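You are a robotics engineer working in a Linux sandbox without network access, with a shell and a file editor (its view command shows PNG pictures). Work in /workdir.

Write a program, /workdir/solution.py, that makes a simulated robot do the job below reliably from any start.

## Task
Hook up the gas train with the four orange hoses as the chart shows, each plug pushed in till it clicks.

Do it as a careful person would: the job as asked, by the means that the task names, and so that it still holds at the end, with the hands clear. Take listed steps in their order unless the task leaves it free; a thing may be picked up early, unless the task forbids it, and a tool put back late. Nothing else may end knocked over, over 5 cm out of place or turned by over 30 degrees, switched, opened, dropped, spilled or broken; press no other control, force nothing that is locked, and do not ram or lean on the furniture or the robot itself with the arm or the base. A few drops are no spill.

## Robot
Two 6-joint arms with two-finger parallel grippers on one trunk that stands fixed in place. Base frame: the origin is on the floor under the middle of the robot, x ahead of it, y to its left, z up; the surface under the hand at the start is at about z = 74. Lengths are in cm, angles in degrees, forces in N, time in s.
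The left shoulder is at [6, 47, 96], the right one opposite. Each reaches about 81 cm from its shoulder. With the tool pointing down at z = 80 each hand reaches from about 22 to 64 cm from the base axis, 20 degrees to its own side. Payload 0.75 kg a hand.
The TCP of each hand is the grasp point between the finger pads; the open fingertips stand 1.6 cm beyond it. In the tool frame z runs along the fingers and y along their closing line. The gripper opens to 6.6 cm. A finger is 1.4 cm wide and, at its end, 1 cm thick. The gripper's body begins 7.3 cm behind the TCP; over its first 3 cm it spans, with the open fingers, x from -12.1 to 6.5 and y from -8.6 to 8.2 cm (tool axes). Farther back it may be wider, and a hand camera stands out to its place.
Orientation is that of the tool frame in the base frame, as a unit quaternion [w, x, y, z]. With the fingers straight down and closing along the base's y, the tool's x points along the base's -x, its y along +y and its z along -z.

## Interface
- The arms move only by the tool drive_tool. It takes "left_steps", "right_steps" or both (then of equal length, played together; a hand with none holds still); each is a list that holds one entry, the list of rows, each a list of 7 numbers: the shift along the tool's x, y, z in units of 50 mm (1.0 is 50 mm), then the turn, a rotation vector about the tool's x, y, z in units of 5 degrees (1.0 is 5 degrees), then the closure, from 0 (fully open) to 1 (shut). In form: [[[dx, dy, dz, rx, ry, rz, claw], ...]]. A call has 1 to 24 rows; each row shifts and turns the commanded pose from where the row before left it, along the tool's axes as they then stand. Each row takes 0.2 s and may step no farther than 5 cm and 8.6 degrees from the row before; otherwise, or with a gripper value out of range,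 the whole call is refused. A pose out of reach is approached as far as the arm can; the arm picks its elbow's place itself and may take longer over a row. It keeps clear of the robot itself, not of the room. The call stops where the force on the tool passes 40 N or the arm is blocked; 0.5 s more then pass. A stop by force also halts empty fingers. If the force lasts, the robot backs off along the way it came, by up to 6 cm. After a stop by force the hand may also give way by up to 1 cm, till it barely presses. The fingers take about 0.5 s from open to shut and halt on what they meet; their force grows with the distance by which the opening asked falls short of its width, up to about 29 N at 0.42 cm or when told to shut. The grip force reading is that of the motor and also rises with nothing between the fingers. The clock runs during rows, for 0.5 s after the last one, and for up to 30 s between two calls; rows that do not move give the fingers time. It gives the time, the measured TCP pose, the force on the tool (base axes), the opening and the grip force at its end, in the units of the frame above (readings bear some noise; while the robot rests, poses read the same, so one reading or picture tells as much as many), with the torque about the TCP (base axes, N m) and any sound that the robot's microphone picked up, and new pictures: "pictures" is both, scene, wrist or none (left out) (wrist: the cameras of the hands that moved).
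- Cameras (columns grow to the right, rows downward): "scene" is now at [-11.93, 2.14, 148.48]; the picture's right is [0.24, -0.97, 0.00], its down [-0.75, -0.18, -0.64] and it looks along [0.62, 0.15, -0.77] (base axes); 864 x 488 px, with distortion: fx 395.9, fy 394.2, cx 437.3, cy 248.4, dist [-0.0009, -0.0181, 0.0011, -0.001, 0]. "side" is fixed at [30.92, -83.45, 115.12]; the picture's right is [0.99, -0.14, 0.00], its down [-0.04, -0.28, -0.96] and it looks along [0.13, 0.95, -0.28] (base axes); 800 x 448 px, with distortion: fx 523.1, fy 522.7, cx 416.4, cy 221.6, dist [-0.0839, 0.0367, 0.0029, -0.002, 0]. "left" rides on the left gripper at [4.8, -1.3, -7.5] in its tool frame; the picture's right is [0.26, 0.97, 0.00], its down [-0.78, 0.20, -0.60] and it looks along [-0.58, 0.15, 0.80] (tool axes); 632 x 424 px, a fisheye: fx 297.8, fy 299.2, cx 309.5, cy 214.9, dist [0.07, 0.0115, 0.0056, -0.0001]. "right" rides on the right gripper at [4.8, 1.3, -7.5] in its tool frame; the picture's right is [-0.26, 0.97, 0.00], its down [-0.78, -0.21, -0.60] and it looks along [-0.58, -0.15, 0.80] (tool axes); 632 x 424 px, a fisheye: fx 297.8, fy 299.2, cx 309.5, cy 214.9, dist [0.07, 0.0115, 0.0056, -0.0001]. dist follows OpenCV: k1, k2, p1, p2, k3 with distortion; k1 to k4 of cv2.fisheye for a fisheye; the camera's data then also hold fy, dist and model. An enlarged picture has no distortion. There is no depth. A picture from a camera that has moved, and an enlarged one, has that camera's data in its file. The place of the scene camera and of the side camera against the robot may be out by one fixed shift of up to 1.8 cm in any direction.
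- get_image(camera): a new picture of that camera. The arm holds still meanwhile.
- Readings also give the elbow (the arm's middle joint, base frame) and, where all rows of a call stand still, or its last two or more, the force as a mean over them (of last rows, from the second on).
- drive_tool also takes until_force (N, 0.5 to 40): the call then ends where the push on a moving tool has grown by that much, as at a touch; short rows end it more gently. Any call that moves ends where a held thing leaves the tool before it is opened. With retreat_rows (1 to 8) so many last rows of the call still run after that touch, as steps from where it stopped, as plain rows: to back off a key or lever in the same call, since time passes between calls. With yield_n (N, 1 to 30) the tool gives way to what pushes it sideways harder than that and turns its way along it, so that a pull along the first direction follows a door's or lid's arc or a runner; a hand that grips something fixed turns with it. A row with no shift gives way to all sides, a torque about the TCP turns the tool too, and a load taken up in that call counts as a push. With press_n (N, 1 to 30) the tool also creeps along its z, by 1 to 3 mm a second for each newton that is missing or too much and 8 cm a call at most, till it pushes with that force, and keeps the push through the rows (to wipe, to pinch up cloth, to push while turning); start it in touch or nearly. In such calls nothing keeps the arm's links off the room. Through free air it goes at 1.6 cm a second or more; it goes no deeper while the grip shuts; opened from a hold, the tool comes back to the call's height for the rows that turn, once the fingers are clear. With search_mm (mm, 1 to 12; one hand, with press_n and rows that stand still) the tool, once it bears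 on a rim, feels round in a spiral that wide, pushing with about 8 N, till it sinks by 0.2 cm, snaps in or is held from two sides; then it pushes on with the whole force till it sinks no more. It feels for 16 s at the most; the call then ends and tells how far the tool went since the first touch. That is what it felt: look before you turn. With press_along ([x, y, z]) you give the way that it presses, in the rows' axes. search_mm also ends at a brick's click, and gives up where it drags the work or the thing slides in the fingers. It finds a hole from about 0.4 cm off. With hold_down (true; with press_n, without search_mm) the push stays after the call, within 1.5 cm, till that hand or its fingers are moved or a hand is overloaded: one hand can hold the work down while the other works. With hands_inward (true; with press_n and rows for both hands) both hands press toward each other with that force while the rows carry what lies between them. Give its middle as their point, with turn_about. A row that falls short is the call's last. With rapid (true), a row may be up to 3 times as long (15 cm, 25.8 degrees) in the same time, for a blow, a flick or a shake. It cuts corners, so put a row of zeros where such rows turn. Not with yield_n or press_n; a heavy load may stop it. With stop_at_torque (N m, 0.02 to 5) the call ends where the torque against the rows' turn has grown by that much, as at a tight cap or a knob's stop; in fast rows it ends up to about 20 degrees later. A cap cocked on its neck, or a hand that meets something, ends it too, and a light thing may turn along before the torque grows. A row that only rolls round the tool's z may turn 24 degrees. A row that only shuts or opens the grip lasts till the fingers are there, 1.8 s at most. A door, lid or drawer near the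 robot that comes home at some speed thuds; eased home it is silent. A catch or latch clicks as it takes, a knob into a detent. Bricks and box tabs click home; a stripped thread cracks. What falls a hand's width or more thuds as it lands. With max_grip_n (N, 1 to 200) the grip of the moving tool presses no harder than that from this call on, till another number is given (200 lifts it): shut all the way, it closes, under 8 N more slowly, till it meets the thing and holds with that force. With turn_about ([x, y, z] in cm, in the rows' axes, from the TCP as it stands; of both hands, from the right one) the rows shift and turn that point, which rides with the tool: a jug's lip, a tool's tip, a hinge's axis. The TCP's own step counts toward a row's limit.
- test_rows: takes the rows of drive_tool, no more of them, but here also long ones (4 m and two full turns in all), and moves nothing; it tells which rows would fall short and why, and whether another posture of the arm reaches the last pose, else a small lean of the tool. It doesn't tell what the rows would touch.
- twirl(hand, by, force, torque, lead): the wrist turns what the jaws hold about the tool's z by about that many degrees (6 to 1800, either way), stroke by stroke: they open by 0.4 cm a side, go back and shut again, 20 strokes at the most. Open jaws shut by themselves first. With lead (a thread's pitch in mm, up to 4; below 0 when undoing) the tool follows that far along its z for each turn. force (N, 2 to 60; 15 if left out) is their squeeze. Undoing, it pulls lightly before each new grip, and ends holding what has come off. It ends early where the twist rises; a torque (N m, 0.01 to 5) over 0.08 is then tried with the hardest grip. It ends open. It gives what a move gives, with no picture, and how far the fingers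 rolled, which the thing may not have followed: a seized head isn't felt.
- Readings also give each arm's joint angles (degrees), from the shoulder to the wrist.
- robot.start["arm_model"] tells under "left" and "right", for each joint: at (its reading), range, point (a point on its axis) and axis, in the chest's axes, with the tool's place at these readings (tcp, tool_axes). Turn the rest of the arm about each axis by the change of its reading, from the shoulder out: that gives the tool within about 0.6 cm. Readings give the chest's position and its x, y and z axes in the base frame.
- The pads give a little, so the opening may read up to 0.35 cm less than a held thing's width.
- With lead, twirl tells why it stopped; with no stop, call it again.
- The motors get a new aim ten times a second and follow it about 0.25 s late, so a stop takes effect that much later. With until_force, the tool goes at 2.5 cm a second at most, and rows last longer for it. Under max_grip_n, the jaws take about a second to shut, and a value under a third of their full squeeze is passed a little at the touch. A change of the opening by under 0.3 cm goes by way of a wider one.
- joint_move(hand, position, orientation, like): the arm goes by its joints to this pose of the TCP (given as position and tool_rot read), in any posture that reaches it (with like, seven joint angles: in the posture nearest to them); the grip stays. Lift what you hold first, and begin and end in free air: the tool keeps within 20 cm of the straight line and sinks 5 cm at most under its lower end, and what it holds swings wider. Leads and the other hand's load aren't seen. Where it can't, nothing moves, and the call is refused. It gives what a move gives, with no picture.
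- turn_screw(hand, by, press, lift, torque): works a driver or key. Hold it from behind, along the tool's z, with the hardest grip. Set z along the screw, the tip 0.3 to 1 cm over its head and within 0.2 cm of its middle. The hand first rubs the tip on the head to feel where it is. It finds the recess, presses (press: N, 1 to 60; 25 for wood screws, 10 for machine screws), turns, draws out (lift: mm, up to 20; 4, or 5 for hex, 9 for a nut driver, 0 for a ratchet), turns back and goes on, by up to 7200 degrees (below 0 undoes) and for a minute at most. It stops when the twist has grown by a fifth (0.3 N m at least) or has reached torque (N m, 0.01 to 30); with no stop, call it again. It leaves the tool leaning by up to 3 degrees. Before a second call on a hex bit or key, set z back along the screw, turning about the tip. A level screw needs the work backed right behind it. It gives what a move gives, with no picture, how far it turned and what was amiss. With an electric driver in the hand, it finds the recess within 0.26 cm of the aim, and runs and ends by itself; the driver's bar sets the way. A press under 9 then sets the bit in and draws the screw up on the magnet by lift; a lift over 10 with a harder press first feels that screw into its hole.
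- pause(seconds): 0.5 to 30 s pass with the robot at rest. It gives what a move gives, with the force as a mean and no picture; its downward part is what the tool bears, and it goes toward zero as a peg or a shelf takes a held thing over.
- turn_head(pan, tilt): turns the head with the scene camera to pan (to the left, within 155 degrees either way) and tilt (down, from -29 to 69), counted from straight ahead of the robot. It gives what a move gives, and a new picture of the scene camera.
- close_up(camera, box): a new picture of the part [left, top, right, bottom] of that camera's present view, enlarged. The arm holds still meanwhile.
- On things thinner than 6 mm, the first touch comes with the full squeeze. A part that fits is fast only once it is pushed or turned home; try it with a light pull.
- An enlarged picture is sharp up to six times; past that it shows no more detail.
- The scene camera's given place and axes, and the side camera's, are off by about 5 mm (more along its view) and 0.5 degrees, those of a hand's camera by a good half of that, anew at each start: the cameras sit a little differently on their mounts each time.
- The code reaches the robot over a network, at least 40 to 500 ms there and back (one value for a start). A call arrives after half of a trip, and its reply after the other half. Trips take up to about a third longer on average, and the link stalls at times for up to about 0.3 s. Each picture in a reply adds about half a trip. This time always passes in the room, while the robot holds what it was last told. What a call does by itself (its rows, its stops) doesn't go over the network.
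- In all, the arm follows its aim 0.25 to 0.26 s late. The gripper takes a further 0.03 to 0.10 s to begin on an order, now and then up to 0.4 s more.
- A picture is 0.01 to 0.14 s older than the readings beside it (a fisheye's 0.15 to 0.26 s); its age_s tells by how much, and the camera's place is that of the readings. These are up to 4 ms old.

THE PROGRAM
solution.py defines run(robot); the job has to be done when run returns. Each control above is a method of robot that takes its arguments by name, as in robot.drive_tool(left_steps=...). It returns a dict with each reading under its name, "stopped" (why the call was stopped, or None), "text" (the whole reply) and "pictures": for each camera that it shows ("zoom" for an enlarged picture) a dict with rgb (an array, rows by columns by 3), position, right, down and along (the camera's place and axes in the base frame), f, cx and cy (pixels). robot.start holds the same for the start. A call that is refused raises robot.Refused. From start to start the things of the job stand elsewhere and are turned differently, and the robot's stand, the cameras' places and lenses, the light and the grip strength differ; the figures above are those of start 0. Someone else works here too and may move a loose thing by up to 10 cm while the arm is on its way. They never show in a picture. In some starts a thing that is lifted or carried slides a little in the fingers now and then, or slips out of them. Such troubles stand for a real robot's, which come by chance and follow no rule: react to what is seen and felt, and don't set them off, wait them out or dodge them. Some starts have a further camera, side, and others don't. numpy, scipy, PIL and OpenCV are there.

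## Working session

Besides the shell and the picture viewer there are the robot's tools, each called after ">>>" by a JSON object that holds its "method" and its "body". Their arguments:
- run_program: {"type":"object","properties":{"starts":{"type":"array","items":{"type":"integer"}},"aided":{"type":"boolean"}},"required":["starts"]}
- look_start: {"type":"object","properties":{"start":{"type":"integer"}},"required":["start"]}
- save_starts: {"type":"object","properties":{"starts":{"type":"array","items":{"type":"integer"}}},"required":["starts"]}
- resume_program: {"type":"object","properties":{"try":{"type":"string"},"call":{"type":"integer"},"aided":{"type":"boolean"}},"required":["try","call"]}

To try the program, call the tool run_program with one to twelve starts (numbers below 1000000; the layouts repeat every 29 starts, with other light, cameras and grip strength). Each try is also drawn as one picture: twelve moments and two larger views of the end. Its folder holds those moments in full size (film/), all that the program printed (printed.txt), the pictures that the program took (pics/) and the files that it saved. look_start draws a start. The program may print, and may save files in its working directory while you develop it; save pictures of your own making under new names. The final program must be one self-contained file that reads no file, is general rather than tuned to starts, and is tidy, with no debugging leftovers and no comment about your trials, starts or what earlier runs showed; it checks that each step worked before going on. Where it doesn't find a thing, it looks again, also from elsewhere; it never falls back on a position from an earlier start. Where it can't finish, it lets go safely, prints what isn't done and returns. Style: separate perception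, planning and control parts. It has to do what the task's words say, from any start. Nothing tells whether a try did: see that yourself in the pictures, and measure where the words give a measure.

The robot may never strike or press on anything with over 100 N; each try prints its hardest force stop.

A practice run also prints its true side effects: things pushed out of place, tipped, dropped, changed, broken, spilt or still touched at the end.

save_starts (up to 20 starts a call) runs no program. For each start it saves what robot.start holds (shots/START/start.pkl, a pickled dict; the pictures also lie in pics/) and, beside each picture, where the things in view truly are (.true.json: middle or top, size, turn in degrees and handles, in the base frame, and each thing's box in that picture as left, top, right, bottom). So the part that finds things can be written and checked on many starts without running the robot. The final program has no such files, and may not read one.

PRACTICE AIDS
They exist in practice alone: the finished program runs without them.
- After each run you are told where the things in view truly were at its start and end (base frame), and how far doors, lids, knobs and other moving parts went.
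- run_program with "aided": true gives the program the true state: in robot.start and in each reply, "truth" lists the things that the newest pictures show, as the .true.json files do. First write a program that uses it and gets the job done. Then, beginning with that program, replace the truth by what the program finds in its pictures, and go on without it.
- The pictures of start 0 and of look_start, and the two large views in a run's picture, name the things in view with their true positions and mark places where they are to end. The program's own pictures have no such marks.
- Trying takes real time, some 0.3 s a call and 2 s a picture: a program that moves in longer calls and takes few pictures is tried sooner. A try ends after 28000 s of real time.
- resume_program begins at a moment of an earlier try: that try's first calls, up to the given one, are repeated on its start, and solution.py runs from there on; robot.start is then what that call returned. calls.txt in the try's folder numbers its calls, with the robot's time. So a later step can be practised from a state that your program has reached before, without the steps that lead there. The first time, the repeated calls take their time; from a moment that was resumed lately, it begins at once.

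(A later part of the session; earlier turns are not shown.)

```bash
cd /workdir; cat src/00_head.py src/10_rack.py src/20_bench.py
```

```text
"""Hook up the gas train: four hoses, eight plugs, as the chart shows.

For each link one hand pinches a hose near its end and lifts it. The other hand takes the
plug that then hangs down, lines it up with its port by its own camera and pushes it home.
The second plug, which now dangles before the rack, is taken and pushed home the same way.
"""
import copy
import itertools

import cv2
import numpy as np
from scipy import ndimage
from scipy.spatial.transform import Rotation

# ----------------------------------------------------------------------------
# The equipment (cm, degrees)
# ----------------------------------------------------------------------------
BENCH_Z = 74.0
STAND_FRONT, STAND_Z = 19.5, 83.3

PORT_Z = BENCH_Z + 15.6
PORT_R, PORT_H, PORT_ROUND, HOLE_R = 0.9, 2.0, 0.105, 0.392
# The ports from left to right, and the four links between them on the chart.
PORTS = (("gas in", "blue"), ("trap", "red"), ("trap", "white"), ("washer", "red"),
         ("washer", "white"), ("dryer", "red"), ("dryer", "white"), ("bubbler", "red"))
PORT_OFFSETS = np.array([0.0, 9.0, 13.0, 21.0, 25.0, 33.0, 37.0, 46.0])
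LINKS = ((0, 2), (1, 3), (4, 5), (6, 7))
# Upright parts of the rack: offset along the row, distance before it, radius, top.
VESSELS = ((0.0, 0.0, 2.0, 87.6), (0.0, 3.0, 1.4, 81.5), (11.0, 0.0, 3.3, 87.6),
           (23.0, 0.0, 3.3, 87.6), (35.0, 0.0, 3.3, 87.6), (46.0, 0.0, 2.1, 87.6))
BASE_HALF_DEPTH, BASE_OVERHANG, BASE_Z = 4.7, 4.0, 77.0

# A plug along its axis, from the middle of its hexagon toward its nose.
HEX_R, HEX_END, HEX_END_R = 0.835, 1.2, 0.77
NOSE_R, NOSE_END, NOSE_END_R = 0.335, 2.4, 0.25
FERRULE_R, FERRULE_END = 0.43, -2.0
HOSE_R, HOSE_LENGTH = 0.37, 27.0
# The root of the hose's bending stiffness over a plug's weight.
HOSE_BEND = 8.5

UP = np.array([0.0, 0.0, 1.0])
HANDS = ("left", "right")
SIDE = {"left": 1.0, "right": -1.0}
OTHER = {"left": "right", "right": "left"}


# ----------------------------------------------------------------------------
# Geometry
# ----------------------------------------------------------------------------
def unit(v):
    v = np.asarray(v, float)
    return v / (np.linalg.norm(v, axis=-1, keepdims=True) + 1e-12)


def turn(axis, degrees):
    return Rotation.from_rotvec(unit(axis) * np.radians(degrees)).as_matrix()


def heading_vector(degrees):
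    return np.array([np.cos(np.radians(degrees)), np.sin(np.radians(degrees)), 0.0])


def heading_of(v):
    return np.degrees(np.arctan2(v[1], v[0]))


def wrap(degrees):
    return (degrees + 180.0) % 360.0 - 180.0


def angle_between(a, b):
    return np.degrees(np.arccos(np.clip(unit(a) @ unit(b), -1.0, 1.0)))


def across(v, axis):
    """The part of v at right angles to the unit vector axis."""
    return v - (v @ axis) * axis


def turn_onto(a, b):
    """The least rotation that takes direction a to direction b."""
    return turn(np.cross(a, b), angle_between(a, b))


def rotation_vector(R):
    return np.degrees(Rotation.from_matrix(R).as_rotvec())


def frame_along(axis, hint):
    """Axes with z along axis and x toward hint."""
    z = unit(axis)
    x = unit(across(np.asarray(hint, float), z))
    return np.stack([x, np.cross(z, x), z], -1)


def distances(points, others):
    """From each of the points to the nearest of the others."""
    if not len(others):
        return np.full(len(points), np.inf)
    return np.linalg.norm(np.asarray(points)[:, None] - others, axis=-1).min(1)


class Pose:
    """A frame: its origin and its axes as columns. A plug's z points along its nose."""

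    def __init__(self, point, axes, score=0.0):
        self.point, self.axes, self.score = np.asarray(point, float), np.asarray(axes, float), score

    @property
    def axis(self):
        return self.axes[:, 2]

    def along(self, distance):
        return self.point + distance * self.axis

    def world(self, local):
        return self.point + np.asarray(local, float) @ self.axes.T

    def local(self, world):
        return (np.asarray(world, float) - self.point) @ self.axes

    def __matmul__(self, inner):
        return Pose(self.world(inner.point), self.axes @ inner.axes, inner.score)

    def inverse(self):
        return Pose(-self.point @ self.axes, self.axes.T)

    def shifted(self, shift):
        return Pose(self.point + shift, self.axes, self.score)

    def backed(self, distance):
        return self.shifted(-distance * self.axis)

    def angle_to(self, other):
        return np.linalg.norm(rotation_vector(self.axes.T @ other.axes))

    def toward(self, other, share):
        spin = rotation_vector(self.axes.T @ other.axes)
        return Pose(self.point + share * (other.point - self.point),
                    self.axes @ turn(spin, share * np.linalg.norm(spin)))


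class View:
    """A picture with its camera."""

    def __init__(self, picture):
        self.rgb = picture["rgb"]
        axes = np.array([picture["right"], picture["down"], picture["along"]], float).T
        self.pose = Pose(picture["position"], Rotation.from_matrix(axes).as_matrix())
        self.focal = np.array([picture["f"], picture.get("fy", picture["f"])], float)
        self.centre = np.array([picture["cx"], picture["cy"]], float)
        self.size = np.array(self.rgb.shape[1::-1], float)
        self.fisheye = picture["dist"] if picture.get("model") == "fisheye" else None

    def placed(self, pose):
        view = copy.copy(self)
        view.pose = pose
        return view

    def project(self, points):
        local = self.pose.local(points)
        if self.fisheye is None:
            return local[..., :2] / np.maximum(local[..., 2:], 1e-3) * self.focal + self.centre
        angle = np.arctan2(np.linalg.norm(local[..., :2], axis=-1, keepdims=True), local[..., 2:])
        radius = angle * np.polyval([*self.fisheye[::-1], 1.0], angle ** 2)
        return unit(local[..., :2]) * radius * self.focal + self.centre

    def at_depth(self, pixels, depth):
        """The places that pixels of an enlarged picture show, at this depth."""
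        xy = (np.asarray(pixels, float) - self.centre) / self.focal
        return self.pose.world(np.concatenate([xy, np.ones_like(xy[..., :1])], -1) * depth)

    def scale_at(self, points):
        """Pixels per cm."""
        return self.focal[0] / self.pose.local(points)[..., 2]

    def shows(self, points, margin=0.0):
        pixels = self.project(points)
        return np.all((pixels >= margin) & (pixels <= self.size - 1 - margin), axis=-1)

    def box(self, points, reach=0.0):
        """The part of the picture that holds the points and so many cm round them."""
        pixels = self.project(points)
        margin = reach * self.focal[0] / distances([self.pose.point], points)[0]
        low, high = pixels.min(0) - margin, pixels.max(0) + margin
        size = np.minimum(np.maximum(high - low, 0.6 * np.max(high - low)), self.size)
        low = np.clip((low + high - size) / 2, 0, self.size - size)
        return [int(v) for v in (*low, *(low + size))]


def sample(image, pixels):
    """Bilinear samples of an image at (..., 2) pixels."""
    flat = np.asarray(pixels, np.float32).reshape(-1, 2)
    count = len(flat)
    grid = np.resize(flat, (-(-count // 1024), 1024, 2))
    values = cv2.remap(image, grid, None, cv2.INTER_LINEAR, borderMode=cv2.BORDER_REPLICATE)
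    values = values.reshape(-1, *image.shape[2:])[:count]
    return values.reshape(*np.shape(pixels)[:-1], *image.shape[2:])


def blurred(image, sigma):
    return cv2.GaussianBlur(np.asarray(image, np.float32), (0, 0), sigma)


# ----------------------------------------------------------------------------
# Perception: the rack
# ----------------------------------------------------------------------------
def colour_masks(rgb):
    r, g, b = np.moveaxis(np.asarray(rgb, np.float32), -1, 0)
    return {"red": r > 0.72 * (g + b), "blue": b > 0.7 * (r + g),
            "white": np.min(rgb, -1) > 0.68 * np.max(rgb, -1)}


def colour_name(rgb):
    return next((name for name, shows in colour_masks(rgb).items() if shows), None)


def find_ports(view):
    """The eight ports, left to right: dark holes in coloured tops that stand in a row."""
    step = 0.08
    xs, ys = np.arange(36, 64, step), np.arange(-46, 46, step)
    grid = np.stack(np.meshgrid(xs, ys, [PORT_Z], indexing="ij"), -1)[:, :, 0]
    top = blurred(sample(view.rgb, view.project(grid)), 0.1 / step)
    value = top.max(-1)
    shifts = [np.round(0.75 / step * heading_vector(a)[:2]).astype(int) for a in range(0, 360, 30)]
    ring = np.array([np.roll(value, shift, (0, 1)) for shift in shifts])
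    depth = blurred((np.sort(ring, 0)[1] - value) / (ring.mean(0) + 20), 0.08 / step)
    peaks = (depth == ndimage.maximum_filter(depth, int(1.5 / step))) & (depth > 0.2)
    holes = []
    for i, j in np.argwhere(peaks & view.shows(grid, 8)):
        around = np.array([top[(i + a) % len(xs), (j + b) % len(ys)] for a, b in shifts])
        names = [colour_name(rgb) for rgb in around]
        colour = colour_name(np.median(around, 0))
        if colour and names.count(colour) >= 9:
            holes.append((grid[i, j], colour, depth[i, j]))
    return fit_row(holes)


def fit_row(holes):
    """Lay the rack's row of ports through the holes that were seen."""
    places = np.array([hole[0] for hole in holes]).reshape(-1, 3)
    fits = np.array([[hole[1] == colour for hole in holes] for _, colour in PORTS])
    options = np.argwhere(fits)
    best = []
    for (i, a), (j, b) in itertools.combinations(options, 2):
        span = PORT_OFFSETS[j] - PORT_OFFSETS[i]
        if span < 20:
            continue
        along = (places[b] - places[a]) / span
        if abs(np.linalg.norm(along) - 1) > 0.06 or along[1] > -0.8:
            continue
        row = places[a] + np.outer(PORT_OFFSETS - PORT_OFFSETS[i], along)
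        misses = np.linalg.norm(row[:, None] - places, axis=-1) + 9.0 * ~fits
        matched = [(k, misses[k].argmin()) for k in range(len(PORTS)) if misses[k].min() < 0.4]
        best = max(best, matched, key=len)
    if len(best) < 6:
        return None
    ports, seen = np.array(best).T
    along = unit(np.polyfit(PORT_OFFSETS[ports], places[seen], 1)[0])
    return places[seen].mean(0) + np.outer(PORT_OFFSETS - PORT_OFFSETS[ports].mean(), along)


# ----------------------------------------------------------------------------
# Perception: hoses that lie on the bench
# ----------------------------------------------------------------------------
TRACE_STEP = 0.5


def orangeness(rgb):
    """1 on a hose, 0 elsewhere."""
    r, g, b = np.moveaxis(np.asarray(rgb, np.float32) + 4.0, -1, 0)
    return (np.clip(((r - b) / r - 0.42) / 0.2, 0, 1) * np.clip((0.72 - g / r) / 0.1, 0, 1)
            * np.clip(((g - b) / r - 0.05) / 0.08, 0, 1))


def greenness(rgb):
    """The bench's colour, alike in light and shade."""
    r, g, b = np.moveaxis(np.log(np.asarray(rgb, np.float32) + 4.0), -1, 0)
    return g - (r + b) / 2


class Hose:
    """A hose on the bench: its centre line from its first plug on, the plugs that show, and
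    how strongly the picture says that something lies across it."""

    def __init__(self, line, plugs, covered):
        self.line, self.plugs, self.covered = line, plugs, covered

    def shifted(self, shift):
        return Hose(self.line + shift, [plug.shifted(shift) for plug in self.plugs], self.covered)

    def from_each_end(self):
        both = [self, Hose(self.line[::-1], self.plugs[::-1], self.covered)]
        return both[:len(self.plugs)]


class BenchMap:
    """A part of the bench as seen from straight above."""

    STEP = 0.0625

    def __init__(self, view, low, high, level=BENCH_Z + 0.75, hidden=None):
        self.origin = np.array([*low[:2], level])
        xs, ys = (np.arange(a, b, self.STEP) for a, b in zip(low[:2], high[:2]))
        pixels = view.project(np.stack(np.meshgrid(xs, ys, [level], indexing="ij"), -1)[:, :, 0])
        self.seen = np.all((pixels > 0) & (pixels < view.size - 1), -1)
        if hidden is not None:
            self.seen &= sample(hidden, pixels) == 0
        self.rgb = blurred(sample(view.rgb, pixels), 0.05 / self.STEP)
        self.orange = (orangeness(self.rgb) * self.seen).astype(np.float32)
        near = (blurred(self.orange, 1.5 / self.STEP) > 0.02) & self.seen
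        if not near.any():
            near = ~near
        value, green = self.rgb.mean(-1), greenness(self.rgb)
        darker = np.clip((0.9 - value / (np.percentile(value[near], 70) + 1)) / 0.15, 0, 1)
        greyer = np.clip((np.percentile(green[near], 70) - green - 0.03) / 0.05, 0, 1)
        self.dark = (darker * greyer * (1 - self.orange) * self.seen).astype(np.float32)
        self.glow = np.maximum(self.rgb[..., 0] - self.rgb[..., 2], 0) * self.orange
        ridge = blurred(self.glow, 0.12 / self.STEP)
        full = np.percentile(np.append(ridge[self.orange > 0.9], 1.0), 85)
        self.ridge = np.minimum(ridge / full, 1.0).astype(np.float32)

    def at(self, image, points):
        return sample(image, (np.asarray(points)[..., 1::-1] - self.origin[1::-1]) / self.STEP)

    def spots(self, mask, every):
        return np.argwhere(mask[::every, ::every]) * every * self.STEP + self.origin[:2]

    def plug_score(self, middles, headings):
        nose = np.stack([np.cos(headings), np.sin(headings)], -1)[:, None]
        side = nose[..., ::-1] * [-1, 1]

        def mean(image, alongs, sides):
            a, s = np.array(list(itertools.product(alongs, sides))).T
            return self.at(image, middles[:, None] + a[:, None] * nose + s[:, None] * side).mean(-1)

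        lengthwise = np.linspace(-1.1, 1.1, 7)
        body = mean(self.dark, lengthwise, np.linspace(-0.62, 0.62, 5))
        flanks = [mean(self.dark, lengthwise, (s, 1.15 * s)) for s in (-1.15, 1.15)]
        ends = mean(self.dark, (-1.55, 1.55), (-0.65, 0.0, 0.65))
        hose = mean(self.orange, (-2.3, -2.7, -3.1), (-0.35, 0.0, 0.35))
        ferrule = mean(self.orange, (-1.4, -1.7), (-0.2, 0.0, 0.2))
        return body * (1 - 0.25 * sum(flanks) - 0.5 * ends) * np.minimum(hose / 0.55, 1) - 0.4 * ferrule

    def find_plugs(self):
        solid = blurred(self.dark, 0.45 / self.STEP) > 0.6
        beside = ndimage.maximum_filter(self.orange, int(5.5 / self.STEP)) > 0.8
        spots = self.spots(solid & beside, 3)
        if not len(spots):
            return []
        headings = np.radians(np.arange(0, 360, 10))
        scores = np.array([self.plug_score(spots, np.full(len(spots), h)) for h in headings])
        score, heading = scores.max(0), headings[scores.argmax(0)]
        fine = np.array(list(itertools.product(np.linspace(-0.2, 0.2, 7), np.linspace(-0.2, 0.2, 7),
                                               np.radians(np.arange(-9, 10, 3)))))
        plugs = []
        while score.max() > 0.45:
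            k = score.argmax()
            tries = np.append(spots[k], heading[k]) + fine
            weights = np.exp(60 * self.plug_score(tries[:, :2], tries[:, 2]).astype(float))
            x, y, h = weights @ tries / weights.sum()
            plugs.append(Pose([x, y, self.origin[2]], frame_along(heading_vector(np.degrees(h)), UP)))
            score[np.linalg.norm(spots - spots[k], axis=1) < 1.45] = 0
        return plugs

    def trace(self, plug, others):
        """Follow the hose from a plug; gives its centre line and the plug at its far end."""
        step, turns = TRACE_STEP, np.radians([-14, -8, -3, 0, 3, 8, 14])
        start = plug.along(FERRULE_END)[:2]
        paths = (start + np.outer(np.linspace(-0.4, 0.4, 5), plug.axes[:2, 1]))[:, None]
        headings, costs = np.full(5, np.radians(heading_of(-plug.axis))), np.zeros(5)
        best = (np.inf, None, None)
        for count in range(1, int((HOSE_LENGTH + 1.5) / step) + 1):
            parent = np.repeat(np.arange(len(paths)), len(turns))
            bend = np.tile(turns, len(paths))
            headings = headings[parent] + bend
            forward = np.stack([np.cos(headings), np.sin(headings)], -1)
            ends = paths[parent, -1] + step * forward
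            costs = costs[parent] + 1 - self.at(self.ridge, ends) + 12 * bend ** 2
            order = np.argsort(costs)
            cells = np.round(np.c_[ends / 0.1, headings / 0.1][order]) @ [4e6, 1e3, 1]
            keep = order[np.sort(np.unique(cells, return_index=True)[1])[:700]]
            paths = np.concatenate([paths[parent[keep]], ends[keep, None]], 1)
            headings, costs, forward = headings[keep], costs[keep], forward[keep]
            short = HOSE_LENGTH - count * step
            if abs(short) < step / 2 and costs[0] + 14 < best[0]:
                best = (costs[0] + 14, paths[0], None)
            for other in others if abs(short) <= 1.5 else ():
                miss = np.linalg.norm(paths[:, -1] - other.along(FERRULE_END)[:2], axis=1)
                total = costs + 4 * miss ** 2 + 20 * (1 - forward @ other.axis[:2]) + short ** 2
                if total.min() < best[0]:
                    best = (total.min(), paths[total.argmin()], other)
        return best

    def covering(self, line):
        """The deepest dark stroke across the middle of a hose."""
        dense = ndimage.zoom(line, (6, 1), order=1)[8:-8]
        side = unit(np.gradient(dense, axis=0))[:, ::-1] * [-1, 1]
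        glow = np.max([self.at(self.glow, dense + s * side) for s in (-0.08, 0.0, 0.08)], 0)
        glow = ndimage.gaussian_filter1d(glow, 0.8)
        return float(np.max(1 - glow / (ndimage.percentile_filter(glow, 70, 90) + 1e-3)))

    def find_hoses(self):
        plugs = self.find_plugs()
        traces = [(*self.trace(p, [q for q in plugs if q is not p]), p) for p in plugs]
        hoses, used = [], set()
        for _, line, far, near in sorted(traces, key=lambda t: t[0]):
            if id(near) in used:
                continue
            ends = [near] if far is None or id(far) in used else [near, far]
            used.update(id(p) for p in ends)
            visible = line[:np.flatnonzero(self.at(self.orange, line) > 0.5).max(initial=6) + 1]
            level = np.full(len(visible), BENCH_Z + HOSE_R)
            hoses.append(Hose(np.c_[visible, level], ends, self.covering(visible)))
        return hoses

    def shift_from(self, hoses, reach):
        """How far hoses that another camera saw must be moved to lie as this map shows them."""
        orange = self.spots(self.orange > 0.8, 4)
        lines = np.concatenate([hose.line for hose in hoses])[:, :2]
        known = [plug for hose in hoses for plug in hose.plugs]
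        best, plugs = (0.5, None), self.find_plugs()
        for here, there in itertools.product(plugs, known):
            shift = (here.point - there.point) * [1, 1, 0]
            if np.linalg.norm(shift) < reach and here.axis @ there.axis > 0.92:
                near = orange[np.linalg.norm(orange - here.point[:2], axis=1) < 12]
                misses = distances(near - shift[:2], lines)
                agreement = np.mean(np.clip(1.5 - misses, 0, 1)) - 0.01 * np.linalg.norm(shift)
                best = max(best, (agreement, shift), key=lambda option: option[0])
        return best[1], plugs

    def snap_to_hose(self, line, reach):
        """The sideways shift that lays a short piece of centre line on the hose, if one is there."""
        side = np.cross(UP, unit(line[-1] - line[0]))
        shifts = np.arange(-reach, reach + 0.01, 0.05)
        widths = np.linspace(-HOSE_R, HOSE_R, 7)
        places = line + (shifts[:, None] + widths)[..., None, None] * side
        scores = self.at(self.orange, places).mean((1, 2))
        if scores.max() < 0.4:
            return None
        peak = shifts[np.argmax(scores - 0.1 * np.abs(shifts))]
        weights = scores ** 2 * (np.abs(shifts - peak) < 0.5)
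        return side * (weights @ shifts) / weights.sum()


def find_arch(view, lines):
    """Of the lines on which a hose may hang, given by name, the one that the picture shows."""
    apart = ndimage.distance_transform_edt(orangeness(blurred(view.rgb, 1.0)) < 0.5).astype(np.float32)
    return min(lines, key=lambda name: np.minimum(
        sample(apart, view.project(lines[name])) / view.scale_at(lines[name]), 3.0).mean())
```

```bash
cd /workdir; cat src/30_fit.py
```

```text
# ----------------------------------------------------------------------------
# Perception: fitting the outline of a plug or a port to a close picture
# ----------------------------------------------------------------------------
DARK, PLAIN, FAINT = 0.3, -0.12, -0.05


def ring(radius, level, angles):
    level = np.broadcast_to(level, np.shape(angles))
    return np.stack([radius * np.cos(angles), radius * np.sin(angles), level], -1)


def flanks(eye, radius, low, high):
    """The two sides of a cylinder that show against the background, for eyes in its frame."""
    angles = np.arctan2(eye[:, 1:2], eye[:, :1]) + half_turn(eye, radius) * [-1, 1]
    return np.stack([ring(radius, low, angles), ring(radius, high, angles)], 2)


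def half_turn(eye, radius):
    return np.arccos(np.clip(radius / np.hypot(eye[:, :1], eye[:, 1:2]), 0, 1))


def rim(eye, radius, level, near, pieces=4):
    """The near or the far arc of a circle, as chords."""
    facing, half = np.arctan2(eye[:, 1:2], eye[:, :1]), half_turn(eye, radius)
    middle, half = (facing, half) if near else (facing + np.pi, np.pi - half)
    grow = 1 + (np.pi / pieces) ** 2 / 12
    points = ring(radius * grow, level, middle + half * np.linspace(-1, 1, pieces + 1))
    return np.stack([points[:, :-1], points[:, 1:]], 2)


def end_rim(eye, radius, level, outward, pieces=4):
    """The arc of a cylinder's end that shows against the background."""
    hidden = (eye[:, 2] - level) * outward < 0
    return np.where(hidden[:, None, None, None], rim(eye, radius, level, True, pieces),
                    rim(eye, radius, level, False, pieces))


def shared(total, shown):
    return total * shown / (shown.sum(1, keepdims=True) + 1e-6)


def plug_outline(eye):
    """A plug's edges in its own frame, as groups of (ends, weight, a level inside, rounding,
    the step in brightness of a clear edge: above 0 if it is dark inside, below 0 if either way)."""
    angles = np.arange(7) * np.pi / 3
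    facing = eye @ ring(1.0, 0.0, angles[:6] + np.pi / 6).T > HEX_R * np.sqrt(0.75)
    long = np.stack([ring(HEX_R, level, angles[:6]) for level in (0.15 - HEX_END, HEX_END - 0.15)], 1)
    fronts, backs = (np.stack([ring(HEX_END_R, level, angles[:6]), ring(HEX_END_R, level, angles[1:])], 1)
                     for level in (HEX_END, -HEX_END))
    before = np.roll(facing, 1, axis=1)
    ridges = 1.0 * (facing & before)
    front_rim, back_rim = 1.0 * (facing != (eye[:, 2:] > HEX_END)), 1.0 * (facing != (eye[:, 2:] < -HEX_END))
    return [(long[None], 1.0 * (facing != before), 0.0, 0.0, DARK),
            (long[None], shared(0.6, ridges), 0.0, 0.0, FAINT),
            (fronts[None], shared(1.4, front_rim), 0.0, 0.0, DARK),
            (backs[None], shared(1.1, back_rim), 0.0, 0.0, DARK),
            (flanks(eye, NOSE_R, HEX_END + 0.25, NOSE_END - 0.2), 0.8, 0.0, 0.0, PLAIN),
            (end_rim(eye, NOSE_END_R, NOSE_END, 1, 3), 0.15, 0.0, 0.0, PLAIN),
            (flanks(eye, FERRULE_R, FERRULE_END + 0.05, -HEX_END - 0.25), 0.25, 0.0, 0.0, PLAIN)]


def port_outline(eye):
    """The same for a port, whose frame has z upward from the middle of its top."""
    return [(flanks(eye, PORT_R, 0.2 - PORT_H, -0.15), 1.5, -1.0, 0.0, PLAIN),
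            (rim(eye, PORT_R - PORT_ROUND, -PORT_ROUND, False, 6), 0.3, -1.0, PORT_ROUND, PLAIN),
            (rim(eye, PORT_R - PORT_ROUND, PORT_ROUND - PORT_H, True, 6), 0.25, -1.0, PORT_ROUND, PLAIN),
            (rim(eye, HOLE_R, 0.0, True), 0.3, 0.0, 0.0, DARK),
            (rim(eye, HOLE_R, 0.0, False), 0.3, 0.0, 0.0, DARK)]


class OutlineFitter:
    """Moves a model about till its outline lies on the picture's edges."""

    def __init__(self, view):
        self.view = view
        self.log = np.log(view.rgb.astype(np.float32) + 20.0)
        self.smooth = blurred(view.rgb, 2.0)
        self.levels = {}
        self.random = np.random.default_rng(0)

    def level(self, reach):
        """The picture, blurred to suit samples that lie so many pixels off an edge."""
        if reach not in self.levels:
            self.levels[reach] = blurred(self.log, 0.5 * reach)
        return self.levels[reach]

    def pixels(self, points, axes, local):
        """Where places given in each candidate's own frame lie in the picture."""
        local = np.broadcast_to(local, (len(points), *np.shape(local)[1:]))
        world = local.reshape(len(points), -1, 3) @ np.swapaxes(axes, 1, 2) + points[:, None]
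        return self.view.project(world).reshape(*local.shape[:-1], 2)

    def cover(self, mask, points, axes, local):
        """The mask's mean over these places of each candidate."""
        return sample(mask, self.pixels(points, axes, np.asarray(local, float)[None])).mean(1)

    def edges(self, outline, points, axes, count):
        """Spots along each candidate's edges, with outward normals, weights and kinds."""
        groups = outline(np.einsum("nij,ni->nj", axes, self.view.pose.point - points))
        shapes = [(len(points), group[0].shape[1]) for group in groups]
        ends = np.concatenate([np.broadcast_to(g[0], (*s, 2, 3)) for g, s in zip(groups, shapes)], 1)
        weight, inner, rounding, kind = (
            np.concatenate([np.broadcast_to(g[k], s) for g, s in zip(groups, shapes)], 1) for k in (1, 2, 3, 4))
        a, b = np.moveaxis(self.pixels(points, axes, ends), 2, 0)
        normal = unit(b - a)[..., ::-1] * [-1, 1]
        inner = self.pixels(points, axes, inner[..., None] * UP)
        normal *= np.sign(np.sum(((a + b) / 2 - inner) * normal, -1, keepdims=True))
        outward = normal * (rounding * self.view.scale_at(points)[:, None])[..., None]
        spots = (a + outward)[:, :, None] + ((np.arange(count) + 0.5) / count)[:, None] * (b - a)[:, :, None]
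        return spots, normal[:, :, None], weight, kind

    def change(self, spots, normal, kind, reach):
        """How much the picture changes across each edge, from 0 to 1."""
        image = self.level(reach)
        inside = np.all((spots > 1) & (spots < self.view.size - 2), -1, keepdims=True)
        step = ((sample(image, spots + reach * normal) - sample(image, spots - reach * normal)) * inside).mean(-2)
        return np.where(kind > 0, step.mean(-1), -np.sqrt((step ** 2).mean(-1))) / kind

    def contrast(self, outline, points, axes, reach, count=4):
        spots, normal, weight, kind = self.edges(outline, points, axes, count)
        change = self.change(spots, normal, kind, reach)
        return (weight * change / (np.abs(change) + 1)).sum(1) / weight.sum(1)

    def search(self, merit, guess, spread, widths, rounds=6, crowd=160):
        """Cross-entropy search about the guess. spread: three shifts and three turns in its axes;
        widths: how far off the outline the picture is sampled, stage by stage, in cm."""
        mean, covariance = np.zeros(6), np.eye(6)
        ranks = np.log(crowd / 4 + 0.5) - np.log(np.arange(1, crowd // 4 + 1))
        ranks /= ranks.sum()
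        for width in widths:
            reach = max(1.5, round(width * self.view.scale_at(guess.point), 1))
            for _ in range(rounds):
                tries = self.random.multivariate_normal(mean, covariance, crowd)
                scores = merit(*candidates(guess, tries * spread), reach) - 0.002 * (tries ** 2).sum(1)
                best = tries[np.argsort(-scores)[:len(ranks)]]
                covariance = 0.3 * covariance + 0.7 * ((best - mean).T * ranks) @ (best - mean)
                mean = ranks @ best
        points, axes = candidates(guess, mean[None] * spread)
        return Pose(points[0], axes[0], float(merit(points, axes, reach)[0]))

    def nearest_edges(self, outline, fit, reach):
        """For short pieces of the outline: where the picture has an edge beside them, and how sure."""
        spots, normal, weight, kind = (a[0] for a in self.edges(outline, fit.point[None], fit.axes[None], 24))
        spots, normal = spots.reshape(-1, 4, 6, 2), normal[:, None]
        shifts = np.arange(-reach, reach + 0.01, 0.25)
        change = self.change(spots + shifts[:, None, None, None, None] * normal, normal, kind[:, None], 1.0)
        peak = change.max(0)
        pull = np.clip(change - 0.8 * peak, 0, None) * (np.abs(shifts[:, None, None] - shifts[change.argmax(0)]) < 1.6)
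        shift = (pull * shifts[:, None, None]).sum(0) / (pull.sum(0) + 1e-9)
        sure = np.clip(peak, 0, None) / (np.abs(peak) + 0.7) * (np.abs(shift) < reach - 0.6)
        return spots.mean(2) + shift[..., None] * normal[:, :, 0], normal[:, :, 0], sure * weight[:, None]

    def polish(self, outline, fit, spread):
        """Least squares on the edges beside the outline, to a fraction of a pixel."""
        step = np.zeros(6)
        for reach in (5.0, 3.0, 2.5):
            found, normal, sure = self.nearest_edges(outline, Pose(*(a[0] for a in candidates(fit, step[None] * spread))), reach)
            for _ in range(4):
                steps = step + np.vstack([np.zeros(6), 1e-3 * np.eye(6)])
                spots = self.edges(outline, *candidates(fit, steps * spread), 4)[0]
                misses = np.sum((spots - found) * normal, -1).reshape(7, -1)
                slopes = (misses[1:] - misses[0]) / 1e-3
                weights = 4 * sure.ravel() / (1 + (misses[0] / (0.25 * reach)) ** 2)
                step -= np.linalg.solve((slopes * weights) @ slopes.T + np.eye(6), (slopes * weights) @ misses[0] + step)
        points, axes = candidates(fit, step[None] * spread)
        return Pose(points[0], axes[0], float(self.contrast(outline, points, axes, 2.0, 12)[0]))


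def candidates(guess, steps):
    """Points and axes of the guess when shifted, tilted and rolled by each of these steps."""
    tilts = Rotation.from_rotvec(np.radians(steps[:, 3:] * [1, 1, 0]))
    rolls = Rotation.from_rotvec(np.radians(steps[:, 3:] * [0, 0, 1]))
    return guess.point + steps[:, :3] @ guess.axes.T, guess.axes @ (tilts * rolls).as_matrix()


def on_axis(*levels):
    return np.outer(levels, UP)


def inside(radius, *levels):
    return np.concatenate([ring(radius, level, np.arange(6) * np.pi / 3) for level in levels])


def distinct_best(points, scores, count, apart):
    """The best few candidates that lie so far from one another."""
    scores, chosen = scores.copy(), []
    while len(chosen) < count and scores.max() > -np.inf:
        chosen.append(scores.argmax())
        scores[np.linalg.norm(points - points[chosen[-1]], axis=1) < apart] = -np.inf
    return chosen


class PlugFinder(OutlineFitter):
    """A plug is a grey hexagon at the end of an orange hose."""

    def __init__(self, view):
        super().__init__(view)
        self.orange = orangeness(self.smooth).astype(np.float32)
        top, low = self.smooth.max(-1), self.smooth.min(-1)
        darker = 0.65 - top / np.percentile(top, 90)
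        self.grey = np.clip((0.45 - (top - low) / (top + 20)) / 0.15, 0, 1) * np.clip(darker / 0.2, 0, 1)
        self.grey = self.grey.astype(np.float32)

    def colours(self, points, axes):
        hose = self.cover(self.orange, points, axes, inside(0.15, FERRULE_END - 0.35, FERRULE_END - 0.8))
        ferrule = self.cover(self.orange, points, axes, on_axis(-1.4, -1.65))
        body = self.cover(self.grey, points, axes, inside(0.55, -0.95, 0.0, 0.95))
        return (0.3 + 0.7 * hose) * (1 - 0.7 * ferrule) * body

    def merit(self, points, axes, reach):
        return self.contrast(plug_outline, points, axes, reach) + 0.25 * self.colours(points, axes)

    def refine(self, guess, doubt=1.0):
        """The plug near a guess that is good to about doubt times 2 mm and 5 degrees."""
        ray = guess.point - self.view.pose.point
        facing = frame_along(guess.axis, ray)
        roll = heading_of(facing.T @ guess.axes[:, 0])
        spread = np.array([0.35 * doubt, 0.15 * doubt, 0.15 * doubt, 4 * doubt, 5 * doubt, 12.0])
        start = Pose(guess.point, facing @ turn(UP, (roll + 30) % 60 - 30))
        widths = [width for width in (0.2, 0.1, 0.05) if width <= 0.16 * doubt + 0.02]
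        return self.polish(plug_outline, self.search(self.merit, start, spread, widths), spread)

    def locate(self, guess):
        """A plug that should be just there, but may have rolled or slid."""
        fits = [self.refine(Pose(guess.point, guess.axes @ turn(UP, roll)), doubt) for roll, doubt in ((0, 1.0), (30, 2.0))]
        if max(fit.score for fit in fits) < 0.45:
            fits.append(self.find(guess, 2.0))
        return max((fit for fit in fits if fit and fit.score > 0.3), key=lambda fit: fit.score, default=None)

    def find(self, guess, radius):
        """The plug within the radius of the guess, or None."""
        depth = self.view.pose.local(guess.point)[2]
        every = max(1, int(0.16 * self.view.scale_at(guess.point)))
        anchors = np.argwhere(self.orange[::every, ::every] > 0.7)[:, ::-1] * every
        ray = guess.point - self.view.pose.point
        found = []
        for farther, lean in itertools.product(np.linspace(-0.7, 0.7, 5) * min(radius, 0.4 * depth), range(-50, 51, 10)):
            frame = frame_along(turn(ray, lean) @ guess.axis, ray)
            points = self.view.at_depth(anchors, depth + farther) + (0.3 - FERRULE_END) * frame[:, 2]
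            points = points[np.linalg.norm(points - guess.point, axis=1) < radius]
            if len(points):
                axes = np.repeat(frame[None], len(points), 0)
                best = np.argsort(-self.colours(points, axes))[:60]
                found.append((points[best], axes[best]))
        if not found:
            return None
        points, axes = (np.concatenate(parts) for parts in zip(*found))
        reach = max(1.5, round(0.2 * self.view.scale_at(guess.point), 1))
        scores = self.merit(points, axes, reach) + 0.25 * self.colours(points, axes)
        best = self.best_of([Pose(points[k], axes[k]) for k in distinct_best(points, scores, 3, 1.0)], (0, 20, -20), 2.5)
        best = max(best, self.best_of([best] * 3, (0, 20, -20), 2.0), key=lambda fit: fit.score)
        return best if best.score > 0.3 and np.linalg.norm(best.point - guess.point) < 1.3 * radius else None

    def best_of(self, guesses, rolls, doubt):
        fits = [self.refine(Pose(guess.point, guess.axes @ turn(UP, roll)), doubt) for guess, roll in zip(guesses, rolls)]
        for fit in fits:
            fit.score *= self.colours(fit.point[None], fit.axes[None])[0] ** 0.3
        return max(fits, key=lambda fit: fit.score)


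class PortFinder(OutlineFitter):
    """A port is a coloured upright cylinder with a dark hole."""

    def __init__(self, view, colour):
        super().__init__(view)
        self.mask = colour_masks(self.smooth)[colour].astype(np.float32)
        self.value = self.smooth.max(-1)

    def colours(self, points, axes):
        top = sample(self.value, self.pixels(points, axes, inside(0.62, 0.0)[None]))
        hole = 1 - self.cover(self.value, points, axes, inside(0.15, 0.0)) / (np.sort(top, 1)[:, 1:4].mean(1) + 1)
        return self.cover(self.mask, points, axes, inside(0.7, -0.4, -1.1, -1.8)) * np.clip(hole / 0.4, 0, 1)

    def merit(self, points, axes, reach):
        return self.contrast(port_outline, points, axes, reach) + 0.25 * self.colours(points, axes)

    def refine(self, guess, doubt=1.0):
        """The port near a guess that is good to about doubt times 2 mm."""
        start = Pose(guess.point, frame_along(guess.axis, guess.point - self.view.pose.point))
        spread = np.array([0.25 * doubt, 0.12 * doubt, 0.12 * doubt, 1.5 * doubt, 1.5 * doubt, 0.0])
        widths = [width for width in (0.16, 0.08, 0.04) if width <= 0.1 * doubt]
        fit = self.polish(port_outline, self.search(self.merit, start, spread, widths), spread)
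        fit.score *= self.cover(self.mask, fit.point[None], fit.axes[None], inside(0.65, -0.7, -1.5))[0]
        return fit

    def locate(self, guess, radius):
        """The port at the guess, or within the radius of it if that is above 0."""
        fit = None if radius else self.refine(guess)
        return fit if fit and fit.score > 0.5 else self.find(guess, radius or 1.0)

    def find(self, guess, radius):
        """The port within the radius of the guess and about as high, or None."""
        ray = guess.point - self.view.pose.point
        fine, coarse = (np.arange(-radius, radius + 0.01, step) for step in (0.15, 0.4))
        shifts = np.array(list(itertools.product(fine, fine, coarse))) @ frame_along(ray, UP).T
        points = guess.point + shifts[(np.abs(shifts[:, 2]) < 1.4) & (np.linalg.norm(shifts, axis=1) < 1.2 * radius)]
        axes = np.repeat(guess.axes[None], len(points), 0)
        best = np.argsort(-self.colours(points, axes))[:1500]
        points, axes = points[best], axes[best]
        scores = self.merit(points, axes, round(0.15 * self.view.scale_at(guess.point), 1))
        fits = [self.refine(Pose(points[k], guess.axes), 2.0) for k in distinct_best(points, scores, 4, 0.7)]
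        best = max(fits, key=lambda fit: fit.score - 0.02 * shortfall(8.0, angle_between(fit.axis, UP)))
        return best if best.score > 0.35 else None


class Average:
    """The mean of several sightings of one thing. It starts afresh when the thing has clearly moved."""

    def __init__(self, guess, trust):
        self.pose, self.count, self.trust = guess, 0, trust

    def add(self, pose):
        """The guess counts as so many sightings of the axis as it is trusted, and as none of the place."""
        if np.linalg.norm(pose.point - self.pose.point) > 0.35:
            self.count = 0
        if angle_between(pose.axis, self.pose.axis) > 12.0:
            self.trust = 0
        self.count, self.trust = min(self.count + 1, 4), min(self.trust + 1, 6)
        axis = self.pose.axis + (pose.axis - self.pose.axis) / self.trust
        self.pose = Pose(self.pose.point + (pose.point - self.pose.point) / self.count, frame_along(axis, pose.axes[:, 0]))
```

```bash
cd /workdir; cat src/40_plan.py
```

```text
# ----------------------------------------------------------------------------
# Planning: the arms' kinematics
# ----------------------------------------------------------------------------
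UPPER_ARM, UPPER_ARM_BEND, FOREARM, HAND_LENGTH = 30.59, 11.31, 30.0, 19.97
# The six joints that move. The wrist keeps to one side of its straight posture.
JOINT_RANGES = np.array([[-175, 175], [-104, 70], [16, 178], [-175, 175], [10, 126], [-175, 175]], float)
JOINT_STIFFNESS = np.array([6.0, 6.0, 6.0, 1.0, 1.5, 1.0])  # N m per degree
X_AXIS, Y_AXIS = np.eye(3)[:2]
TOOL_ON_WRIST = turn(Y_AXIS, 90)
POINTING_DOWN = turn(Y_AXIS, 180)


def shoulder(hand):
    return np.array([6.0, 47.0 * SIDE[hand], 96.0])


def forward(hand, q):
    """The tool's pose at these joint angles."""
    sign = -SIDE[hand]
    base = turn(UP, sign * q[0])
    forearm = base @ turn(Y_AXIS, q[1] + q[2] - 90)
    wrist = shoulder(hand) + base @ turn(Y_AXIS, q[1] + UPPER_ARM_BEND) @ UP * UPPER_ARM + FOREARM * forearm[:, 0]
    axes = forearm @ Rotation.from_euler("XYX", q[3:] * [sign, 1, sign], degrees=True).as_matrix() @ TOOL_ON_WRIST
    return Pose(wrist + HAND_LENGTH * axes[:, 2], axes)


def inverse(hand, pose):
    """The joint angles for a pose of the tool; beyond reach, those of the stretched arm."""
    sign = -SIDE[hand]
    wrist = pose.along(-HAND_LENGTH) - shoulder(hand)
    span = np.linalg.norm(wrist)
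    rise = np.degrees(np.arcsin(wrist[2] / span))
    upper, lower = (np.degrees(np.arccos(np.clip((a * a + span ** 2 - b * b) / (2 * a * span), -1, 1)))
                    for a, b in ((UPPER_ARM, FOREARM), (FOREARM, UPPER_ARM)))
    lift, pitch = 90 - rise - upper - UPPER_ARM_BEND, lower - rise
    m = (turn(UP, heading_of(wrist)) @ turn(Y_AXIS, pitch)).T @ pose.axes @ TOOL_ON_WRIST.T
    roll, bend, twist = np.degrees([np.arctan2(m[1, 0], -m[2, 0]), np.arccos(np.clip(m[0, 0], -1, 1)),
                                    np.arctan2(m[0, 1], m[0, 2])])
    return np.array([sign * heading_of(wrist), lift, pitch + 90 - lift, sign * roll, bend, sign * twist])


def joint_room(hand, poses):
    """The least that any joint has left of its range in these poses."""
    q = np.array([inverse(hand, pose) for pose in poses])
    return np.minimum(q - JOINT_RANGES[:, 0], JOINT_RANGES[:, 1] - q).min()


def jacobian(hand, q):
    """How far the TCP moves for a degree of each joint."""
    here = forward(hand, q).point
    return np.array([forward(hand, q + step).point - here for step in 0.01 * np.eye(6)]).T / 0.01


def joint_path(hand, start, goal, count=12):
    a, b = inverse(hand, start), inverse(hand, goal)
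    return [forward(hand, a + share * (b - a)) for share in np.linspace(0, 1, count + 1)[1:-1]] + [goal]


# ----------------------------------------------------------------------------
# Planning: what is in the way
# ----------------------------------------------------------------------------
FULL_OPENING, FINGERTIP = 6.6, 1.6


def finger_points(opening):
    """The fingers are wedges."""
    return np.array([(side * min(0.7 + 0.28 * back, 2.5), hand * (opening / 2 + thick * min(0.1 + 0.47 * back, 2.6)),
                      FINGERTIP - back)
                     for back in (0.0, 1.0, 2.0, 3.2, 4.3, 5.4, 7.0, 8.5)
                     for side in (-1, 0, 1) for hand in (-1, 1) for thick in (0, 1)])


BODY_POINTS = np.array([*itertools.product((-1.8, 1.8), np.linspace(-7.8, 7.8, 9), (-7.0, -9.7)),
                        *itertools.product((4.0, 6.3), (-2.2, 2.2), (-7.0, -9.0)),
                        *itertools.product((-7.5, -12.1), (-2.2, 2.2), (-8.9, -13.2)),
                        *itertools.product((-3.0, 3.0), (-3.0, 3.0), (-14.0, -18.0, -22.0))])


def hanging_hose(start, outward, rise, length):
    """The centre line and the plug of a hose that leaves a fixed place so many degrees above level."""
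    angles = np.radians(np.linspace(0.5, 75, 150))
    places = -FERRULE_END * np.array([np.sin(angles), np.cos(angles)])
    tips, line, count = angles, [places], int(length / 0.25)
    for _ in range(count):
        angles = angles + places[0] / HOSE_BEND ** 2 * length / count
        places = places + np.array([np.sin(angles), np.cos(angles)]) * length / count
        line.append(places)
    k = np.argmax(angles > np.radians(90 + rise))
    plane = np.array([-heading_vector(outward), UP])
    line = np.array(line)[::-1, :, k] @ plane
    nose = -np.array([np.sin(tips[k]), np.cos(tips[k])]) @ plane
    return line - line[0] + start, Pose(start - line[0], frame_along(nose, heading_vector(outward)))


class Rack:
    """The row of ports, and the plugs that sit in them."""

    def __init__(self, ports):
        self.ports = ports
        self.plugged = set()

    @property
    def frame(self):
        """At the first port's foot: x away from the robot, y to the left."""
        left = unit((self.ports[0] - self.ports[-1]) * [1, 1, 0])
        return Pose(self.ports[0] * [1, 1, 0], np.stack([np.cross(left, UP), left, UP], -1))

    @property
    def x(self):
        return self.ports[:, 0].mean()

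    def clearance(self, points):
        """How far the nearest of the points is from the rack, its hoses and the robot's stand."""
        x, y, z = self.frame.local(points).T
        gaps = [np.maximum(points[:, 0] - STAND_FRONT, z - STAND_Z),
                np.max([np.abs(x) - BASE_HALF_DEPTH, y - BASE_OVERHANG, -y - PORT_OFFSETS[-1] - BASE_OVERHANG,
                        z - BASE_Z], 0)]
        posts = [(offset, 0.0, PORT_R, PORT_Z + 7.0 * (k in self.plugged)) for k, offset in enumerate(PORT_OFFSETS)]
        for offset, before, radius, top in (*VESSELS, *posts):
            gaps.append(np.maximum(np.hypot(x + before, y + offset) - radius, z - top))
        return np.min(gaps)

    def room(self, pose, opening):
        return self.clearance(pose.world(np.concatenate([finger_points(opening), BODY_POINTS])))


def shortfall(value, wanted):
    return max(0.0, wanted - value)


def parked(hand):
    return Pose([28.0, 43.0 * SIDE[hand], 104.0], POINTING_DOWN)


def route(hand, rack, start, goal, opening, hoses=()):
    """A path between two poses that keeps off the rack, the bench and hoses in the air."""
    outline = np.concatenate([finger_points(opening)[::5], BODY_POINTS])

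    def aside(pose, back, height):
        x, y, z = pose.point
        return Pose([min(x, rack.x - back), y, max(z, height)], pose.axes)

    def cost(pose):
        points = pose.world(outline)
        return (shortfall(rack.clearance(points), 3.0) ** 2 + shortfall(points[:, 2].min(), BENCH_Z + 4.0) ** 2
                + 0.5 * shortfall(distances(points, hoses).min(), 4.0) ** 2)

    choices = [[]]
    for back, height in ((12, 88), (12, 97), (21, 92), (21, 100)):
        first, last = aside(start, back, height), aside(goal, back, height)
        choices += [[first], [last], [first, last]]
    paths = []
    for between in choices:
        if not between or joint_room(hand, between) > 2:
            stops = [start, *between, goal]
            path = [pose for a, b in zip(stops, stops[1:]) for pose in joint_path(hand, a, b, 8)]
            steps = np.linalg.norm(np.diff([start.point] + [pose.point for pose in path], axis=0), axis=1)
            paths.append((steps @ (0.3 + np.array([cost(pose) for pose in path])) + len(between), path))
    return min(paths, key=lambda option: option[0])[1]


# ----------------------------------------------------------------------------
# Planning: grasps
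# ----------------------------------------------------------------------------
# A plug is taken from behind and aside, so that the hand's camera sees its nose and the port.
GRIP_ANGLE = 60.0
NOSE_IN_TOOL = turn(Y_AXIS, GRIP_ANGLE) @ UP
AHEAD_IN_TOOL = turn(Y_AXIS, GRIP_ANGLE - 90) @ UP
GRIPPED_PLUG = Pose(0.65 * NOSE_IN_TOOL + 0.65 * AHEAD_IN_TOOL, frame_along(NOSE_IN_TOOL, AHEAD_IN_TOOL))
RELEASE_OPENING, CATCH_OPENING = 2.7, 5.0
# The lifted hose hangs from a hand that is tipped so far toward its long end.
LIFT_TIP = 30.0


def gripping(plug, heading):
    """The tool's pose for taking a plug while it faces this way."""
    return Pose(plug.point, frame_along(plug.axis, heading_vector(heading))) @ GRIPPED_PLUG.inverse()


def upright_plug(port, height):
    """A plug with its nose so high over the port."""
    return Pose(port + (height + NOSE_END) * UP, POINTING_DOWN)


def over_port(held, mouth, heading, height):
    """The tool's pose that stands the held plug on the port's axis, its nose so high over the mouth."""
    axes = gripping(upright_plug(mouth.point, 0.0), heading).axes
    axes = turn_onto(axes @ held.axis, -mouth.axis) @ axes
    return Pose(mouth.along(height) - axes @ held.along(NOSE_END), axes)


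def pinching(spot, heading, tip, lean):
    """The tool's pose on a hose that runs on along the heading: tipped toward that end, leaning aside."""
    axes = turn(UP, heading) @ turn(X_AXIS, lean) @ turn(Y_AXIS, -tip) @ POINTING_DOWN
    return Pose(spot, axes).backed(FINGERTIP - HOSE_R)


def cheapest(options):
    """What the option of least cost holds, cost first; None if there is no option."""
    return min(options, key=lambda option: option[0], default=None)


def port_headings(hand, rack, port):
    """The ways that this hand can face with a plug in this port, each with a cost."""
    options = []
    for heading in range(-60, 61, 5):
        seated, over = (gripping(upright_plug(rack.ports[port], height), heading) for height in (-1.2, 4.5))
        joints = joint_room(hand, [seated, over, over.backed(4.0), seated.backed(7.0)])
        room = rack.room(seated.shifted(1.5 * UP), RELEASE_OPENING)
        if joints > 5 and room > 0.2:
            options.append((shortfall(joints, 25) / 6 + 4 * shortfall(room, 1.0), heading))
    return options


def port_heading(hand, rack, port, wanted):
    """The cost of plugging this port with this hand, and the way to face for it."""
    return cheapest([(cost + abs(heading - wanted) / 20, heading) for cost, heading in port_headings(hand, rack, port)])


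def catch_heading(hand, rack, plug, hose_heading, wanted):
    """The cost of taking a hanging plug with this hand, and the way to face for it."""
    options = []
    for heading in range(-70, 71, 5):
        pose = gripping(plug, heading)
        path = [pose.backed(distance) for distance in (0.0, 4.0, 11.0)]
        joints = joint_room(hand, path)
        room = min(rack.room(p, CATCH_OPENING) for p in path)
        low = pose.world(BODY_POINTS)[:, 2].min() - BENCH_Z
        if joints > 4 and room > 1.5 and low > 1.0 and abs(wrap(hose_heading - heading)) < 135:
            options.append((abs(heading - wanted) / 20 + shortfall(joints, 25) / 6 + shortfall(room, 3.0), heading))
    return cheapest(options)


class Pinch:
    """Where and how a hand takes a hose from the bench."""

    def __init__(self, hand, hose, index, tip, lean, opening):
        self.hand, self.hose, self.tip, self.lean, self.opening = hand, hose, tip, lean, opening
        self.piece, self.spot = hose.line[max(index - 4, 0):index + 5], hose.line[index]
        self.long_end = HOSE_LENGTH - TRACE_STEP * index
        self.heading = heading_of(hose.line[index + 2] - hose.line[index - 2])

    def pose(self, shift=0.0):
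        return pinching(self.spot + shift, self.heading, self.tip, self.lean)

    def lookout(self, farther=0.0):
        """From here the hand's camera sees the plug beside the spot."""
        return self.pose(self.hose.plugs[0].along(0.3 + farther) - self.spot).backed(14.0)


def plan_pinch(hand, rack, hoses):
    """The cost of the best pinch that this hand can make, and that pinch."""
    options = []
    for whole in hoses:
        others = [hose.line for hose in hoses if hose is not whole]
        plugs = [plug.world(inside(0.5, -1.5, 0.0, 1.2, 2.0)) for hose in hoses for plug in hose.plugs]
        others = np.concatenate(others + plugs)
        for hose, distance in itertools.product(whole.from_each_end(), np.arange(2.5, 9.6, 1.0)):
            index = int(distance / TRACE_STEP)
            if index + 5 > len(hose.line):
                continue
            free = distances(hose.line[index - 1:index + 2], others).min() - HOSE_R
            opening = np.clip(2 * (free - 0.8), 1.9, 2.8)
            base = (4 * shortfall(0.25, whole.covered) + 3 * (len(whole.plugs) < 2)
                    + 3 * shortfall(free, 2.0) ** 2 + 0.15 * abs(distance - 4))
            for tip, lean in itertools.product((0, 15, 30), (0, -10, 10, -20, 20, -26, 26)):
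                pinch = Pinch(hand, hose, index, tip, lean, opening)
                pose = pinch.pose()
                joints = joint_room(hand, [pose, pinch.lookout()])
                if joints > 4:
                    room = min(rack.clearance(pose.world(BODY_POINTS)) - 0.5,
                               rack.clearance(pose.world(finger_points(opening))) + 0.7)
                    if room > 0:
                        options.append((base + tip / 30 + (lean / 18) ** 2 + shortfall(joints, 15) / 8
                                        + shortfall(room, 2.0) ** 2, pinch))
    return cheapest(options)


class LinkPlan:
    """How one link is begun: the hand that plugs its first port, the way it faces, and the way
    that the hose then arches from it, forward of the rack and toward the second port."""

    def __init__(self, link, hand, heading, pinch):
        self.link, self.hand, self.heading, self.pinch = link, hand, heading, pinch
        self.first, self.second = link if hand == "left" else link[::-1]
        self.arch = -SIDE[hand] * min(132.0, 125.0 - SIDE[hand] * heading)


def plan_link(rack, links, hoses):
    pinches = {hand: plan_pinch(hand, rack, hoses) for hand in HANDS}
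    options = []
    for link, hand in itertools.product(links, HANDS):
        first = link[0] if hand == "left" else link[1]
        facing, pinch = port_heading(hand, rack, first, -20 * SIDE[hand]), pinches[OTHER[hand]]
        if facing and pinch and -SIDE[hand] * facing[1] > -10:
            options.append((facing[0] + pinch[0] + 0.2 * links.index(link), LinkPlan(link, hand, facing[1], pinch[1])))
    best = cheapest(options)


def plan_handover(rack, plan):
    """The lifting hand's pose from which the far plug hangs before the other hand, and that plug."""
    place = np.array([rack.x - 14.0, 4.0 * SIDE[plan.hand], 85.0])
    line, plug = hanging_hose(np.zeros(3), plan.arch + 180, LIFT_TIP - plan.pinch.tip, plan.pinch.long_end)
    shift = place - plug.point
    return pinching(shift, plan.arch + 180, LIFT_TIP, 0.0), line + shift, plug.shifted(shift)




def dangling(rack, port, arch):
    """The centre line and the free plug of a hose that sits in a port and arches this way."""
    return hanging_hose(rack.ports[port] + (HEX_END - FERRULE_END) * UP, arch, 90, HOSE_LENGTH)


def plan_second_plug(rack, port, plug, arch):
    """The hand that takes a dangling plug to its port, and the ways it faces at the plug and the port."""
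    options = []
    for hand in HANDS:
        plugging = port_heading(hand, rack, port, 0.0)
        catching = plugging and catch_heading(hand, rack, plug, arch + 180, plugging[1])
        if catching:
            options.append((plugging[0] + catching[0], hand, catching[1], plugging[1]))
    best = cheapest(options)
    return best and best[1:]


def plan_swing(rack, port, arch):
    """The hand that takes a seated plug, and the ways it faces before and after it has turned the hose forward."""
    wanted = np.copysign(140.0, arch) - arch
    options = []
    for hand in HANDS:
        for (cost, start), (more, end) in itertools.product(port_headings(hand, rack, port), repeat=2):
            if abs(wrap(arch - start)) < 135:
                options.append((abs(end - start - wanted) / 6 + cost + more, hand, start, end))
    best = cheapest(options)
    return best and best[1:]


def hose_way_down(hand, rack):
    """The path on which a hand lays the hose that it pinches along the middle of the bench."""
    x, side = max(rack.x - 16.0, STAND_FRONT + 10.0), SIDE[hand]
    return [pinching(np.array([x, y * side, z]), -90 * side, tip, 0.0)
            for y, z, tip in ((2.0, 97.0, LIFT_TIP), (5.0, 86.0, LIFT_TIP), (12.0, BENCH_Z + 2.0, 15.0))]


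def plug_way_down(hand, rack):
    """The same for a hose that the hand holds by a plug."""
    x, side = rack.x - 10.0, SIDE[hand]
    return [gripping(Pose([x, y * side, z], POINTING_DOWN), 20 * side)
            for y, z in ((4.0, 94.0), (6.0, 86.0), (14.0, BENCH_Z + 4.5))]
```

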